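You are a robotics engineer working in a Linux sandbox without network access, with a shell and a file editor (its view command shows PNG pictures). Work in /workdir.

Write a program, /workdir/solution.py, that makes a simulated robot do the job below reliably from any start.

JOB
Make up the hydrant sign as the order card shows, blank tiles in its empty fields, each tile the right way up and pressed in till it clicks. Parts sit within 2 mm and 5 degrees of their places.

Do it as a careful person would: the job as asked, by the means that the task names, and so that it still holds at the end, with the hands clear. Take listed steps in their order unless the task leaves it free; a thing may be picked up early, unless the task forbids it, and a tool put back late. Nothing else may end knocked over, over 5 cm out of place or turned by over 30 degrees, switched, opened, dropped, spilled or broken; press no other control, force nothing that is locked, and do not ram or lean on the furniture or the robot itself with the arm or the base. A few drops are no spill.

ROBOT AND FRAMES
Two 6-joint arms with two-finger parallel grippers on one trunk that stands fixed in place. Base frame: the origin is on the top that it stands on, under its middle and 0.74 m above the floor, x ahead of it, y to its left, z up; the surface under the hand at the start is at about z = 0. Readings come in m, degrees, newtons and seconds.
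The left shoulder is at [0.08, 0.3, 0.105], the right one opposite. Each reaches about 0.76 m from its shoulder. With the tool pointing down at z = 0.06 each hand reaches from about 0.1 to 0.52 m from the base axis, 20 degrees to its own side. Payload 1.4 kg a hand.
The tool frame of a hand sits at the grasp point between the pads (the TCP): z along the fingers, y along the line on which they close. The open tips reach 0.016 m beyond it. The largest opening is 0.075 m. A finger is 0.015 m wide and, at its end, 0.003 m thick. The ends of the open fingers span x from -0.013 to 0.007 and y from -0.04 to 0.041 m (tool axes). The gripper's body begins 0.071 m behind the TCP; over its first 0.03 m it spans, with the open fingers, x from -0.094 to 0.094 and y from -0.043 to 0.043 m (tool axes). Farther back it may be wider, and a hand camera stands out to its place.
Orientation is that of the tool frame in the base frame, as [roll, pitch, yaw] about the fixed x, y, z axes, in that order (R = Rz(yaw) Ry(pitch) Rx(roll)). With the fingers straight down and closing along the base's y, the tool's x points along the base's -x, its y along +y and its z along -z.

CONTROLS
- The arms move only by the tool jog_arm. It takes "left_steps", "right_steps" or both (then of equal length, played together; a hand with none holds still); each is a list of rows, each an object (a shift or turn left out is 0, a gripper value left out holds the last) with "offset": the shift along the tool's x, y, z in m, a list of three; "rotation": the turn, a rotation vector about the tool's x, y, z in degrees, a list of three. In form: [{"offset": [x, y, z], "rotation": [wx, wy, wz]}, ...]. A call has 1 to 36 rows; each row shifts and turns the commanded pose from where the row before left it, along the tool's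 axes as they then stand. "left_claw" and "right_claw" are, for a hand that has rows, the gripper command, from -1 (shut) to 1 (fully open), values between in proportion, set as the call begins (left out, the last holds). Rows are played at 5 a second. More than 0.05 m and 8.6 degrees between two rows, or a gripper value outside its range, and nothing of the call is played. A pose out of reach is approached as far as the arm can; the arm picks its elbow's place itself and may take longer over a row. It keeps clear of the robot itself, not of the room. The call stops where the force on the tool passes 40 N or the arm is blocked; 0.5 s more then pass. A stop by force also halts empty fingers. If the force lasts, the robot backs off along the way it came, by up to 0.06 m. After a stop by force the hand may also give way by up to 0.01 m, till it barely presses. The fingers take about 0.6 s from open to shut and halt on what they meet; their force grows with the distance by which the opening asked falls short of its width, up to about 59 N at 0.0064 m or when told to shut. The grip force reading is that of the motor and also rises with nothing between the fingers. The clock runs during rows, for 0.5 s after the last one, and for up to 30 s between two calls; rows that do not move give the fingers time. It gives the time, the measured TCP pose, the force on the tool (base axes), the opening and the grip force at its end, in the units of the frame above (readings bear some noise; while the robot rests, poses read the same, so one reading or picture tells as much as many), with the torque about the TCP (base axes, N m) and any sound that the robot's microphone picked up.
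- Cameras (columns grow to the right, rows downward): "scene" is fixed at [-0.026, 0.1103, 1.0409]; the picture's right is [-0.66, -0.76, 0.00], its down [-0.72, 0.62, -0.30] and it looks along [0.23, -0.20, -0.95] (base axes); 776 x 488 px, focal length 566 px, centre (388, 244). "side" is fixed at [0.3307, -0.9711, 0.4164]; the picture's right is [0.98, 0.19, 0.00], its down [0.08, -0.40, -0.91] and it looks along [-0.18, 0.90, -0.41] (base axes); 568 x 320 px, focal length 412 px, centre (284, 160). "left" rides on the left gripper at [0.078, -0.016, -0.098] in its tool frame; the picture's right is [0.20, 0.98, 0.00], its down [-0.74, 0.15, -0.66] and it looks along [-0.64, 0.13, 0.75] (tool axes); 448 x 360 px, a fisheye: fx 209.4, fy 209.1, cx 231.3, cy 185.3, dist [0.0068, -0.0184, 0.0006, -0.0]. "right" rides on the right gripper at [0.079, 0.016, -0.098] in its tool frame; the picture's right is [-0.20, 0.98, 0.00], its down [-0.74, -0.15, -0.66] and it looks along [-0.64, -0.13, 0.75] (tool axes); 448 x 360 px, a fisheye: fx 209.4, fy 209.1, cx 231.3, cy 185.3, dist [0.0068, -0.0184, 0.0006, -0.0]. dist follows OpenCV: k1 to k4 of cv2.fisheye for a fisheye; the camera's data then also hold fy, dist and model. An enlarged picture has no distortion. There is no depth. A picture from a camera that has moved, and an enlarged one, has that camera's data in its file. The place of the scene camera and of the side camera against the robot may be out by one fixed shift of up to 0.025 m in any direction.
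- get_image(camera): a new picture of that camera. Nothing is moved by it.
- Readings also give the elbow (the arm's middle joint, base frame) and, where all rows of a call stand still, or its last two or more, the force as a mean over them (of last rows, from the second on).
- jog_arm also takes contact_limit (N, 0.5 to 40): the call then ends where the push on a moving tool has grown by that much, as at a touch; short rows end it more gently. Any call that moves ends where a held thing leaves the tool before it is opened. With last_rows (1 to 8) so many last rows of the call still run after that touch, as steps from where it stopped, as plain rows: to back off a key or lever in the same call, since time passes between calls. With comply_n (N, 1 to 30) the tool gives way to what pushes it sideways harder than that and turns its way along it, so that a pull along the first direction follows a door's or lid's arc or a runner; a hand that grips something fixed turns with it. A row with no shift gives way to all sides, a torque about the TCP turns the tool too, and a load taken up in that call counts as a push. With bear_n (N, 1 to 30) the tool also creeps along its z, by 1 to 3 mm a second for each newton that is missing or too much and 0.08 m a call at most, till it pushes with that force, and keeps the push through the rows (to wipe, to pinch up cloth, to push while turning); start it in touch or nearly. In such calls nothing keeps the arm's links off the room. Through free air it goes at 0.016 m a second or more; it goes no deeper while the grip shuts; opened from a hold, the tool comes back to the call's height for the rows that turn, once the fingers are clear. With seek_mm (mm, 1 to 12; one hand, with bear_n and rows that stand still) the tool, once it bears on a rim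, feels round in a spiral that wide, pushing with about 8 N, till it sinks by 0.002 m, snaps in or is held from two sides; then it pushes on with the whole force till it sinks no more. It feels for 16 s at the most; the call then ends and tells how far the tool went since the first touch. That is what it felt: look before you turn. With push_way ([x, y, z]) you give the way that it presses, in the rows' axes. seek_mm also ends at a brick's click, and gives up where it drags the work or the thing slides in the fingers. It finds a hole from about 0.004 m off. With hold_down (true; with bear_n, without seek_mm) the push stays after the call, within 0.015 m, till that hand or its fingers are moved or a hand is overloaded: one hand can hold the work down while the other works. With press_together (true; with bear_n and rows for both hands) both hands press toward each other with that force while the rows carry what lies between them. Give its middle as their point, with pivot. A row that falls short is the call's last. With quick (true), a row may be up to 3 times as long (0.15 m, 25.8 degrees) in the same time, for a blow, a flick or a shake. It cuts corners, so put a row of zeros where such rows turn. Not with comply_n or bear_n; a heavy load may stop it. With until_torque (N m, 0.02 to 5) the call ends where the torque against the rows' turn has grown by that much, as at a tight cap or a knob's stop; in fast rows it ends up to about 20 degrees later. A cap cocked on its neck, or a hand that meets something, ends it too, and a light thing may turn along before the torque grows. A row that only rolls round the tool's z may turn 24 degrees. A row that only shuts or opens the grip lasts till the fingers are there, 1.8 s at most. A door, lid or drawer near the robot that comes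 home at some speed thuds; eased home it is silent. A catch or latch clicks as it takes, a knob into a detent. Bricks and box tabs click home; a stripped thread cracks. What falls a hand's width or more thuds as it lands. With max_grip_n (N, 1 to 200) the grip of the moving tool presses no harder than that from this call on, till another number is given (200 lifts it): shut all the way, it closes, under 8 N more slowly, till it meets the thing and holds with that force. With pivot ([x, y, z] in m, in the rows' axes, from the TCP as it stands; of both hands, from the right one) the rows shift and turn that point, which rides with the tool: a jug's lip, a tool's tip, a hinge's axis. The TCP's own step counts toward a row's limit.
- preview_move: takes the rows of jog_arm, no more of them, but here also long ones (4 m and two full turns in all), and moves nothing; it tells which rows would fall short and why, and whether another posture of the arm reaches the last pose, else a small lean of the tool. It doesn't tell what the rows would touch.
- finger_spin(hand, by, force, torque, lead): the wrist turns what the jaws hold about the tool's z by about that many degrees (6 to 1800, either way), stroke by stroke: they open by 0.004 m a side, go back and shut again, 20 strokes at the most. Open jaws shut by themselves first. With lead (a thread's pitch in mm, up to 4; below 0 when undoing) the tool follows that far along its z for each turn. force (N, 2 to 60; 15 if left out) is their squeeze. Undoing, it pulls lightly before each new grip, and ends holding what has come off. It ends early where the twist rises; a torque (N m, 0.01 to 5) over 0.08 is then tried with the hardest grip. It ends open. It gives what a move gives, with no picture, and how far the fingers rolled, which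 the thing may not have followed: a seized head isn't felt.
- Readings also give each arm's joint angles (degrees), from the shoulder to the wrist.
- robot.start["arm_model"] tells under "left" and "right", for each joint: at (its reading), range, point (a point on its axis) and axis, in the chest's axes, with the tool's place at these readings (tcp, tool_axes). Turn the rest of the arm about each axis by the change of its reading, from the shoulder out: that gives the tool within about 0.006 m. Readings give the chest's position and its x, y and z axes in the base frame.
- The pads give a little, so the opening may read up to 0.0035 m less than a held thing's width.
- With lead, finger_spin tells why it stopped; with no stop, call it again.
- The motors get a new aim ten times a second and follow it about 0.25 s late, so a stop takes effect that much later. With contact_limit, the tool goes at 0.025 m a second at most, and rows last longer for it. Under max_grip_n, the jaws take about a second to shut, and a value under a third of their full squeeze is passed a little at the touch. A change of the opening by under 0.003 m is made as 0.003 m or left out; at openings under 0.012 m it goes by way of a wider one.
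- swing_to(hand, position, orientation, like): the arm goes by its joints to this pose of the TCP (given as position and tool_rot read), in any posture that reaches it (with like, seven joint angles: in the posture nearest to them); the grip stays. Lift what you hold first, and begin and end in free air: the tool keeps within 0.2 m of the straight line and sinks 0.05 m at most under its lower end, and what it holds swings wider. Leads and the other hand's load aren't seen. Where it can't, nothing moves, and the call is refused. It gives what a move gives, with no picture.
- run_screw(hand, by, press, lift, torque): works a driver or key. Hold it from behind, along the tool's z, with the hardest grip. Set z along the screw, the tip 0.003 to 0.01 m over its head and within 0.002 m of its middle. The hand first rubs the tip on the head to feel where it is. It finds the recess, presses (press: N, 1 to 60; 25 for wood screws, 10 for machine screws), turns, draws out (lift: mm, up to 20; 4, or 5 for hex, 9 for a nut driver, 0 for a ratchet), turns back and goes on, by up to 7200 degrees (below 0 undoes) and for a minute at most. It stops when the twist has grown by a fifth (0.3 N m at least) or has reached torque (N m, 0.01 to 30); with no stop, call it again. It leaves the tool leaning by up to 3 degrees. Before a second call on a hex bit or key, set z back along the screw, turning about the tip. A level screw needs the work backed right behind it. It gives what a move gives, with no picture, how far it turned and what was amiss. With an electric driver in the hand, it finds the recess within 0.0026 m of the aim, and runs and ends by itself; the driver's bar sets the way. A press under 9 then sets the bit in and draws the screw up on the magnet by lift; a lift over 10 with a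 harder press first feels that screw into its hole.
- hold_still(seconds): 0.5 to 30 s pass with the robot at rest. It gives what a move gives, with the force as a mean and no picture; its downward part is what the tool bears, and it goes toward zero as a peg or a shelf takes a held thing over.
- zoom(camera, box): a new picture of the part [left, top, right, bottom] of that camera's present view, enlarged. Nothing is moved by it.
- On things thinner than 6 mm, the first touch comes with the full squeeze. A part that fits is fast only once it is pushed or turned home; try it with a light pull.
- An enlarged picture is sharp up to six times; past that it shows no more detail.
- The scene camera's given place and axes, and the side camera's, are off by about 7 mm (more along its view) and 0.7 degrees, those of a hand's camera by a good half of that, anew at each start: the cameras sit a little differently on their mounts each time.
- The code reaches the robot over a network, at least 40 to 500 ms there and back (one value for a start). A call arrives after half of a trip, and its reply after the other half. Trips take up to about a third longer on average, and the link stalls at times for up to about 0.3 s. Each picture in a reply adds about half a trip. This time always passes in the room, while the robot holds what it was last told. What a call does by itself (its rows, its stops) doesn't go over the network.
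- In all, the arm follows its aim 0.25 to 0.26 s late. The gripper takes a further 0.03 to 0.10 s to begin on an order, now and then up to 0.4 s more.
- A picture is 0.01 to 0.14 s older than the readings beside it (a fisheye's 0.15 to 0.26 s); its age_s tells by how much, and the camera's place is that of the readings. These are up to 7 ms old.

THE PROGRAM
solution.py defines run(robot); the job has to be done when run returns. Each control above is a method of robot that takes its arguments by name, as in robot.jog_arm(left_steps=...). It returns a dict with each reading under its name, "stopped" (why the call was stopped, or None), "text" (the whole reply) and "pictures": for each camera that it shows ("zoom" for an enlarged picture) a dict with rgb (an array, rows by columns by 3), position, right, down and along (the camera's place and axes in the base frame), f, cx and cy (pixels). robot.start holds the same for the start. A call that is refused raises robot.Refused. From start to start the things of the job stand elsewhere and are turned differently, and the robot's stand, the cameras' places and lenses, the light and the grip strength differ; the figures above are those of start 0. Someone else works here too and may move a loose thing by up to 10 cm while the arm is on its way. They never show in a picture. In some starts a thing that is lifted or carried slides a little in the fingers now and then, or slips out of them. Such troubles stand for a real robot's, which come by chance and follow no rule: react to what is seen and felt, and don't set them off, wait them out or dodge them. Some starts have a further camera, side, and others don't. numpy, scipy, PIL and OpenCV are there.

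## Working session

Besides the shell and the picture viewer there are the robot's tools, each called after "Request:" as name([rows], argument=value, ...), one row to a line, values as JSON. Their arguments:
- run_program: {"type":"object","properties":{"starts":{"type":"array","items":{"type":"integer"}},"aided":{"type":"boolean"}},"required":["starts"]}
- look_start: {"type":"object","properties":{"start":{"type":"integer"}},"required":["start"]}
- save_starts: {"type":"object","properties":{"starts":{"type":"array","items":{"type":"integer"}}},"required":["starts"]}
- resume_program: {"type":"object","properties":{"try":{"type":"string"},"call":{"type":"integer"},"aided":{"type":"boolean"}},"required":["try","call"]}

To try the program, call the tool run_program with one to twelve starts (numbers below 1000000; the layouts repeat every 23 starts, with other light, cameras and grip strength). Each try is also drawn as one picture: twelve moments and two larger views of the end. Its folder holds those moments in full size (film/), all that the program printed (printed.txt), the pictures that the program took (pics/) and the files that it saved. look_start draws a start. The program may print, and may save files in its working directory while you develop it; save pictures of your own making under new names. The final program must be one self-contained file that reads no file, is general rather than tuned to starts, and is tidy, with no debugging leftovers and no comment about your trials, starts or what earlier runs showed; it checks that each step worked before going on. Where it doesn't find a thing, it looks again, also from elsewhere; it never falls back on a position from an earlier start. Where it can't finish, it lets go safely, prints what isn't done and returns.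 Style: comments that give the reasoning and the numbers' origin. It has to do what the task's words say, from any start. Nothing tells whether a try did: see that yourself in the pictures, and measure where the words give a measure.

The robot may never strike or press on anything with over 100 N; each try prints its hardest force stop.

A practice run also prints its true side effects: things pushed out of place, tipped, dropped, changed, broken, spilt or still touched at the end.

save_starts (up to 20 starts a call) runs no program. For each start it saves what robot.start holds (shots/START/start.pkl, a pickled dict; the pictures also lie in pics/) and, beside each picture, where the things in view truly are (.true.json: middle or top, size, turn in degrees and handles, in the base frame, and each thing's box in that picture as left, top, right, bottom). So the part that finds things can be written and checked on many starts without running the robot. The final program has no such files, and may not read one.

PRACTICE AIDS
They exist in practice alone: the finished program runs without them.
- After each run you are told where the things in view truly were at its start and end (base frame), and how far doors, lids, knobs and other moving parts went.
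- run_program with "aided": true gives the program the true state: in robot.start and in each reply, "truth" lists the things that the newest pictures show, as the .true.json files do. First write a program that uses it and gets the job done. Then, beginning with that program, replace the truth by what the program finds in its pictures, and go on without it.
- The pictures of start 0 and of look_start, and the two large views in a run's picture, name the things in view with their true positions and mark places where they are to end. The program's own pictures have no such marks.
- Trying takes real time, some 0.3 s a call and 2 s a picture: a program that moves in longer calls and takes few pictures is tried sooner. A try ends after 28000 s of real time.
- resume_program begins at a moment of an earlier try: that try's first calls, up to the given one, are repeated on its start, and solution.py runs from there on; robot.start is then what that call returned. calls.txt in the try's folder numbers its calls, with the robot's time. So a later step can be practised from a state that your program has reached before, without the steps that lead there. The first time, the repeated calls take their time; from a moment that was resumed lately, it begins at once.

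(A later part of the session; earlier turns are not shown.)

View /workdir/runs/038_start111/film.png

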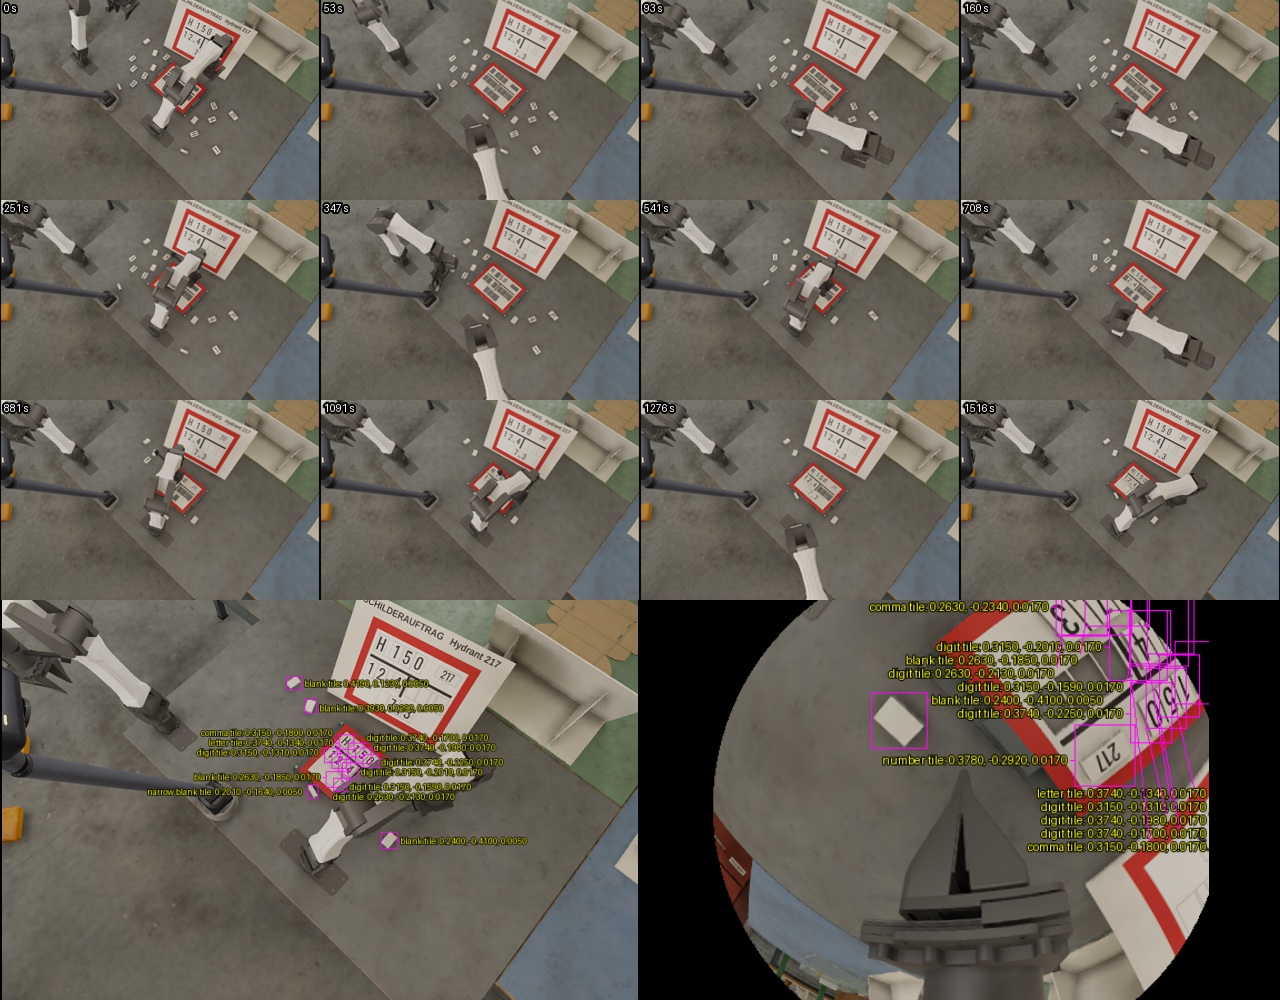

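```bash
cd /workdir && wc -l src/*.py && cat src/60_plan.py
```

```text
    59 src/00_head.py
    94 src/10_geom.py
   464 src/20_vision.py
   293 src/30_arm.py
   509 src/40_job.py
   252 src/50_handle.py
   396 src/60_plan.py
  2067 total

    # -- what to do next --
    def open_fields(self):
        """The fields that may be filled now.

        A tile needs room on one side to slide in, and the fingers are wider than a narrow tile: so the
        narrow fields come before their neighbours, and no empty field is left between two tiles.
        """
        def may_wait(other, field):
            beyond = 2 * other - field
            hemmed = touching(other, beyond) and (beyond in self.filled or FIELDS[beyond][2] == NARROW)
            return FIELDS[other][2] != NARROW and not hemmed

        return [field for field in range(len(FIELDS)) if field not in self.filled and all(
            may_wait(other, field) for other in {field - 1, field + 1} - self.filled if touching(field, other))]

    def missing(self):
        """The empty fields for which no tile has been found."""
        fits = np.zeros((len(self.loose), len(FIELDS)))
        for row, tile in enumerate(self.loose):
            fits[row] = [tile.upset() and size == tile.kind() for _, _, size in FIELDS]  # its print does not show
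            fits[row, [field for field, _ in self.fields_for(tile)]] = 1
        fits[:, list(self.filled)] = 0
        served = {field for row, field in zip(*linear_sum_assignment(-fits)) if fits[row, field]}
        return set(range(len(FIELDS))) - self.filled - served

    def has_failed(self, arm, tool):
        """Whether a pose has failed before, as nearly as two looks at one tile agree: 8 mm and 6 degrees."""
        return any(other is arm and norm(tried[:2, 3] - tool[:2, 3]) < 8 and norm(turn_of(inverse(tried) @ tool)) < 6
                   for other, tried in self.failed)

    def can_grip(self, arm, tile, place, grip, room):
        """Whether an arm gets its open fingers round a tile at a place with that much room to spare."""
        tool = place @ grip.tool
        if self.has_failed(arm, tool):
            return False
        # No part of the hand comes low farther than 200 mm from its fingers.
        others = [other for other in self.loose if other is not tile and norm(other.place[:2, 3] - place[:2, 3]) < 200]
        return all(angles is not None and self.clearance(arm, angles, grip.opening, others) > room
                   for angles in (arm.solve(stop, 3) for stop in (tool, arm.lifted(tool))))

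    def approaches(self, field):
        """How far the hand has to lean at a field, and the arms, yaws and corners with which a tile now gets in.

        It has to come from a side with no tile. Upright, the wrist may not bend far enough for the far fields. There
        must be room for the hover above the recess, and for an arm that reaches 12 mm less far than its motors tell.
        """
        def reaches(arm, yaw, way, lean):
            grip = Grip(FIELDS[field][2], yaw, 0, lean)
            tools = (tipped(field, np.array(way), 0, 0, share) @ grip.tool for share in (0, 1))
            return all(arm.solve(shift(z=10) @ arm.outward(tool, 12), 4) is not None for tool in tools)

        known = [arm for arm in self.arms if len(arm.sightings) >= 3]
        sides = [side for side in (1, -1) if not (touching(field, field - side) and field - side in self.filled)]
        for lean in (0, 6, -6, 12, -12):
            if (field, lean) not in self.reached:
                ways = product(known, (0, 180), product((1, -1), repeat=2))
                self.reached[field, lean] = [(arm.name, yaw, way) for arm, yaw, way in ways
                                             if reaches(arm, yaw, way, lean)]
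            ways = [(name, yaw, way) for name, yaw, way in self.reached[field, lean] if way[0] in sides]
            if ways:
                return lean, ways
        return 0, []

    def grip_for(self, field, yaw):
        return Grip(FIELDS[field][2], yaw, 0, self.approaches(field)[0])

    def corners_for(self, arm, field, yaw):
        """The corners of a recess into which an arm can slide a tile."""
        return [np.array(way) for *how, way in self.approaches(field)[1] if how == [arm.name, yaw]]

    def can_set(self, arm, field, yaw):
        tool = seat(field) @ self.grip_for(field, yaw).tool
        return self.corners_for(arm, field, yaw) and not self.has_failed(arm, tool)

    def ways_in(self, tile, place, fits, room):
        """How a tile at a place can be taken straight to one of the fields: arm, grip, field and turn."""
        for arm, yaw, (field, turn) in product(self.by_turn(), (0, 180), fits):
            grip = self.grip_for(field, yaw)
            if self.can_set(arm, field, (yaw + turn) % 360) and self.can_grip(arm, tile, place, grip, room):
                yield arm, grip, field, turn

    def by_turn(self):
        """The arms, the working one first: changing over takes as long as a move."""
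        return sorted(self.arms, key=lambda arm: arm is not self.working)

    def nearest_arms(self, tile):
        return sorted(self.arms, key=lambda arm: arm.radius(tile.place))

    def free_places(self, tile, near):
        """Places on the table where a tile would lie well apart from all else, the nearest first.

        They lie within the given reach of a hand that points down. Between two tiles' middles, 62 mm leave room
        for an open finger whichever way they are turned.
        """
        spots = carry(self.base, [(x, y, 0) for x in range(150, 460, 20) for y in range(-460, 461, 20)])[:, :2]
        free = rectangle_distance(spots, HOLDER) > 40
        for other in self.loose:
            free &= (other is tile) | (np.linalg.norm(spots - other.place[:2, 3], axis=1) > 62)
        for arm in self.arms:
            free &= np.linalg.norm(spots - arm.foot()[:2], axis=1) > ELBOW_ROOM
        return sorted(spots[free], key=lambda spot: norm(spot - near[:2]))

    def relay(self, arm, tile, room, takers, will_do):
        """A move that lays a tile where it will do for one of the takers, even if it comes to lie 10 degrees off.

        Beyond 470 mm from its foot no arm points its hand down.
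        """
        grips = (grip for grip in grips_for(tile.size) if self.can_grip(arm, tile, tile.place, grip, room))
        grips = list(islice(grips, 4))
        for spot in self.free_places(tile, tile.place[:3, 3]) if grips and takers else []:
            if norm(spot - arm.foot()[:2]) > 470 or min(norm(spot - other.foot()[:2]) for other in takers) > 470:
                continue
            for turn in (0, 180, 45, -45, 135, -135, 90, -90):
                place = lying(tile.size, level(*spot, 0, turn))
                grip = next((grip for grip in grips if self.can_grip(arm, tile, place @ grip.squaring, grip, 8)), None)
                if grip and all(will_do(place @ level(0, 0, 0, off)) for off in (0, -10, 10)):
                    return arm, tile, grip, place
        return None

    def due(self):
        """The tiles for the open fields, each with its fields and turns."""
        now = self.open_fields()
        due = [(tile, [fit for fit in self.fields_for(tile) if fit[0] in now]) for tile in self.loose]
        return [(tile, fits) for tile, fits in due if fits]

    def plan(self):
        """The next move: arm, tile, grip, and a field with the tile's turn or else a place.

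        Tiles with 3 mm of room round the fingers go first, and so make room for the others. In the end a
        finger may brush a neighbour, which only slides.
        """
        due = [(tile, fits) for tile, fits in self.due() if tile.refusals < REFUSALS]
        for room in (3, 1, -1):
            ways = [(tile, fits, list(self.ways_in(tile, tile.place, fits, room))) for tile, fits in due]
            direct = {field for _, _, options in ways for _, _, field, _ in options}
            for arm in self.by_turn():
                for tile, _, options in ways:
                    for other, grip, field, turn in options:
                        if other is arm:
                            return arm, tile, grip, (field, turn)
                for tile, fits, options in ways:
                    if not (options or direct.issuperset(field for field, _ in fits)):
                        move = self.plan_relay(arm, tile, fits, room)
                        if move:
                            return move
        # Rolling needs much room, so it waits till few tiles are left.
        return next(filter(None, (self.plan_roll(tile) for tile in self.loose
                                  if tile.upset() and tile.doubts < 2 and tile.refusals < REFUSALS)), None)

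    def plan_relay(self, arm, tile, fits, room):
        """A move that lays a tile where an arm can take it to one of its fields, with 8 mm for this arm's error."""
        setters = [other for other in self.arms
                   if any(self.can_set(other, field, yaw) for field, _ in fits for yaw in (0, 180))]
        return self.relay(arm, tile, room, setters, lambda place: any(self.ways_in(tile, place, fits, 8)))

    def rolls(self, tile, place, room):
        """The arms and grips that can roll a tile at a place. One just stood up has to go on the same way round."""
        onward = tile.size in EDGEWISE and self.swung is not None and norm((place - self.swung)[:2, 3]) < ASTRAY
        for arm, yaw in product(self.nearest_arms(tile), (90, 270) if tile.size == NUMBER else (0, 180)):
            grip = Roll(tile.size, yaw)
            backward = onward and (place @ level(0, 0, 0, yaw))[:3, 0] @ self.swung[:3, 2] < 0
            if not backward and self.can_grip(arm, tile, place, grip, room):
                yield arm, grip

    def plan_roll(self, tile):
        """A move that rolls a tile on by a quarter turn, or else one that lays it where that can be done."""
        onward = Roll(on_edge(tile.kind()), 0)
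        for arm, grip in self.rolls(tile, tile.place, 1):
            # With its camera toward the arm's foot the swung hand points outward, which the wrist does easily.
            for aside, spot in product((0, 30, -30, 60, -60, 90, -90), self.free_places(tile, tile.place[:3, 3])[:150]):
                inward = arm.foot()[:2] - spot
                place = level(*spot, 0, heading(inward) + aside)
                swung = grip.swung(lying(tile.size, place @ level(0, 0, 0, -grip.yaw)))
                if norm(inward) > ELBOW_ROOM + 50 and self.can_grip(arm, tile, swung, grip, 8) and (
                        tile.size in EDGEWISE or self.can_grip(arm, tile, lying(onward.size, place), onward, 8)):
                    return arm, tile, grip, swung
        return next(filter(None, (self.relay(arm, tile, 1, [arm], lambda place: any(self.rolls(tile, place, 8)))
                                  for arm in self.nearest_arms(tile))), None)

    def rehearse(self, arm, place, grip):
        """Ask the robot whether the hand gets down to a pose, also if friction leaves it 3 mm nearer the shoulder."""
        self.call_up(arm)
        tool = place @ grip.tool
        with suppress(Trouble):
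            descent = [arm.reach(arm.lifted(arm.outward(tool, -3), by)) for by in (None, POISED, THICK, 0)]
            if arm.allows(self.route(arm, arm.reach(arm.lifted(tool)), grip.opening), descent):
                return True
        self.failed.append((arm, tool))
        return False

    def step(self, arm, tile, grip, goal):
        """Make one move of the plan. Returns False if the robot will not go that way."""
        to_field = isinstance(goal, tuple)
        dbg('PLAN', arm.name, tile.size, untwist(tile.place), grip.yaw, untwist(grip.tool @ POINT_DOWN)[3:], goal if to_field else untwist(goal))  #DBG
        if not self.rehearse(arm, tile.place, grip):
            dbg('refused')  #DBG
            tile.refusals += 1
            return False
        fits, expected = self.fields_for(tile), tile.place
        with self.trying(arm, tile.place @ grip.tool):
            place = self.behold(arm, tile, grip)
        same_print = goal in self.fields_for(tile) if to_field else self.fields_for(tile) == fits
        if tile.place is not expected or not same_print:
            tile.doubts += 0.5  # from close by it lies elsewhere, is another tile, or is the other way up
            return True
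        if arm.radius(place) < CRAMPED and not self.rehearse(arm, place, grip):
            dbg('too near')  #DBG
            tile.place = lying(tile.size, place)
            return True
        if not (to_field or self.rehearse(arm, goal @ grip.squaring, grip)):  # only now from where the tile starts
            dbg('goal refused')  #DBG
            tile.refusals += 1
            return False
        with self.trying(arm, tile.place @ grip.tool):
            held = self.settle(arm, tile, place, grip)
            if to_field and goal not in self.fields_for(tile):  # the closest look shows it the other way up
                dbg('OTHER WAY UP', tile.rise)  #DBG
                arm.play(arm.straight(arm.tool(), arm.lifted(arm.tool()), 8))
                return True
            self.take(arm, tile, held, grip)
        if not to_field:
            with self.trying(arm, goal @ grip.squaring @ grip.tool):
                self.bring(arm, goal)
                self.put(arm, goal)
            self.last = None
            if isinstance(grip, Roll):  # how it has fallen remains to be seen
                self.swung = goal
                self.loose.remove(tile)
            return True
        field, turn = goal
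        arm.heard = ""
        with self.trying(arm, seat(field) @ level(0, 0, 0, turn) @ grip.tool):
            self.press(arm, field, self.insert(arm, field, turn))
        self.last, self.before = None, self.glance()
        checkpoint(self, f'set{len(self.filled)}')  #DBG
        return True

    @contextmanager
    def trying(self, arm, tool):
        """If this goes wrong, other ways are tried before this one again."""
        self.failed.append((arm, tool))
        yield
        self.failed.pop()

    # -- when something has gone wrong --
    def lay_down(self):
        """Lay whatever is in the hand on the nearest free place; if the hand gets to none, right below."""
        arm = self.working
        if arm is not None and self.carried and not self.holding(arm):
            self.lost.append(arm.tool()[:2, 3])
        elif arm is not None and self.carried:
            tile, held, grip = self.carried
            spots = self.free_places(tile, (arm.tool() @ held)[:3, 3])
            places = (lying(tile.size, level(*spot, 0, turn)) for spot in spots for turn in (0, 180, 90, -90))
            with suppress(Trouble, StopIteration):
                places = islice((place for place in places if self.can_grip(arm, tile, place, grip, 8)), REFUSALS)
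                place = next(place for place in places if self.rehearse(arm, place, grip))
                self.bring(arm, place @ inverse(grip.squaring))
            here = arm.tool() @ held
            ground = self.heights(carry(here, box_corners(tile.size))).max()
            self.put(arm, shift(z=ground - TABLE) @ lying(tile.size, here))
        self.carried = None

    def fetch(self, stray):
        """Take a tile off the holder. White on white the hand's camera is no help, but here the arms are best known."""
        grips = grips_for(stray.size)
        for room, grip, arm in product((3, 1, -1, -4), grips, self.nearest_arms(stray)):
            if self.can_grip(arm, stray, stray.place, grip, room) and self.rehearse(arm, stray.place, grip):
                break
        else:
            self.failed.clear()
            raise Trouble("a tile lies on the holder where no hand gets at it")
        tool = stray.place @ grip.tool
        dbg('FETCH', arm.name, room, grip.yaw, untwist(grip.tool @ POINT_DOWN)[3:])  #DBG
        with self.trying(arm, tool):
            self.travel(arm, arm.reach(arm.lifted(tool, TRAVEL)), grip.opening)
            arm.creep(arm.reach(tool))
            dbg('down', untwist(inverse(tool) @ arm.tool()))  #DBG
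            self.take(arm, stray, inverse(grip.tool), grip)
        self.lay_down()

    def clear_holder(self):
        """Take the last tile off the holder, if it lies there."""
        if self.last is None:
            return
        picture = self.glance()
        flat, edgewise = (find_stray(self.before, picture, self.scene_view, size, self.heights)
                          for size in (self.last.kind(), on_edge(self.last.kind())))
        stray = edgewise if edgewise.agreement > flat.agreement + 0.1 else flat  # on edge is the rarer
        stray.face_down = self.last.face_down
        dbg('strays', flat.agreement, edgewise.agreement)  #DBG
        dbg('STRAY', stray.agreement, untwist(stray.place), self.missing()); overlay('stray', picture, (self.scene_view @ stray.place, tile_edges(stray.size)))  #DBG
        on_table = carry(stray.place, box_corners(stray.size))[:, 2].max() < TABLE + height_of(stray.size) + 1
        missed = any(FIELDS[field][2] == stray.kind() for field in self.missing())
        # A tile gives over 0.8 of an outline, one beside the holder up to 0.65, and shadows under 0.45.
        if stray.agreement > (0.6 if missed else 0.75) and not on_table:
            self.loose = [tile for tile in self.loose if tile.distance(stray) > 15]  # itself, at the wrong height
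            self.fetch(stray)
            self.survey()

    def suspect(self, known):
        """A blank too many, while a printed tile is missing, is that tile's back: the one where none lay before."""
        for size in {FIELDS[field][2] for field in self.missing()}:
            blanks = [tile for tile in self.loose
                      if tile.size == size and tile.blank() and not tile.upset() and tile.doubts < 1]
            if len(blanks) > len({field for tile in blanks for field, _ in self.fields_for(tile)} - self.filled):
                max(blanks, key=lambda tile: min(map(tile.distance, known), default=0)).face_down = True
                dbg('SUSPECT', [t.place[:2, 3] for t in self.loose if t.face_down])  #DBG

    def recover(self):
        """Lay down what is in the hand and find all tiles anew."""
        self.lay_down()
        known = list(self.loose)
        self.survey()
        for look in (self.clear_holder, self.search):
            look()
            self.suspect(known)

    def loosen(self):
        """Rake out a tile that no grip takes, or rake apart two that lie on each other. Returns whether a hand did.

        A falling tile bounces and slides, but not beyond 150 mm.
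        """
        stuck = [tile for tile, _ in self.due()] + [tile for tile in self.loose if tile.upset()]
        strokes = [(tile, THICK / 2) for tile in stuck  # unless it is on a free place already, which are 20 mm apart
                   if norm(self.free_places(tile, tile.place[:3, 3])[0] - tile.place[:2, 3]) > 20]
        if self.missing():
            height = THICK + 3 - 3 * (self.strokes % 3)  # the first stroke passes over flat tiles, the next go lower
            heaps = [tile for tile in self.loose if self.unclear(tile)] + self.patches
            strokes += [(heap, height) for heap in heaps
                        if any(norm(heap.place[:2, 3] - spot) < 150 for spot in self.lost)]
        return any(self.rake(*stroke) for stroke in strokes)

    def make_up(self):
        """Fill the fields. Four moves a tile, and a mishap with every one, are more than a good run needs."""
        moves, troubles, unsure = 0, 0, False
        while len(self.filled) < len(FIELDS):
            try:
                if unsure:
                    self.recover()
                    if not (self.plan() or self.loosen()):
                        self.forgive()
                        troubles += 3  # starting afresh is worth only a few tries
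                move = self.plan()
                if move is None:
                    raise Trouble("no tile for an open field is in reach")
                unsure = False
                moves += 1 if self.step(*move) else 1 / REFUSALS
            except Exception:  # a refused call, or a fit that breaks down on an odd picture, is a mishap like any other
                dbg('TROUBLE', traceback.format_exc().splitlines()[-1] if 'Trouble' in traceback.format_exc().splitlines()[-1] else traceback.format_exc()); checkpoint(self, 'trouble')  #DBG
                troubles, unsure = troubles + 1, True
                if troubles > 20:
                    raise
            if moves > 4 * len(FIELDS):
                raise Trouble("the tiles are moved about without getting any further")

    def forgive(self):
        """With no other way left, try again what has failed before, and read the tiles afresh."""
        self.failed.clear()
        for tile in self.loose:
            tile.doubts, tile.refusals, tile.visited = 0, 0, False

    def finish(self):
        """Leave the hands empty and clear of the work, and tell what is not as the card shows."""
        for chore in (self.lay_down, self.park):
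            try:
                chore()
            except (Trouble, self.robot.Refused) as trouble:
                print(f"Not done: {trouble}.")
        wrong = set(range(len(FIELDS))) - self.filled
        if self.before is not None:
            picture = self.scene_zoom(self.scene_view, box_corners(SIGN))
            for field in self.filled:
                ink = read_ink(picture, self.scene_view @ seat(field), FIELDS[field][2])
                dbg('final', field, ink_distance(self.order[field], ink))  #DBG
                if ink_distance(self.order[field], ink) > SAME_INK:
                    wrong.add(field)
        if wrong:
            numbers = ", ".join(str(field + 1) for field in sorted(wrong))
            print(f"Not done: these fields, counted in reading order, are not as the card shows: {numbers}.")
        else:
            print("Done: every tile has snapped in, and the sign reads as the card does.")


def run(robot):
    job = Job(robot)
    try:
        job.prepare()
        checkpoint(job, 'prep'); dbg('loose', len(job.loose), job.missing())  #DBG
        job.make_up()
    except Exception as trouble:  # whatever it is, the hands must still let go and clear the work
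        dbg('Error', traceback.format_exc())  #DBG
        print(f"Stopped: {trouble}.")
    job.finish()
    dbg('FILLED', len(job.filled))  #DBG
```

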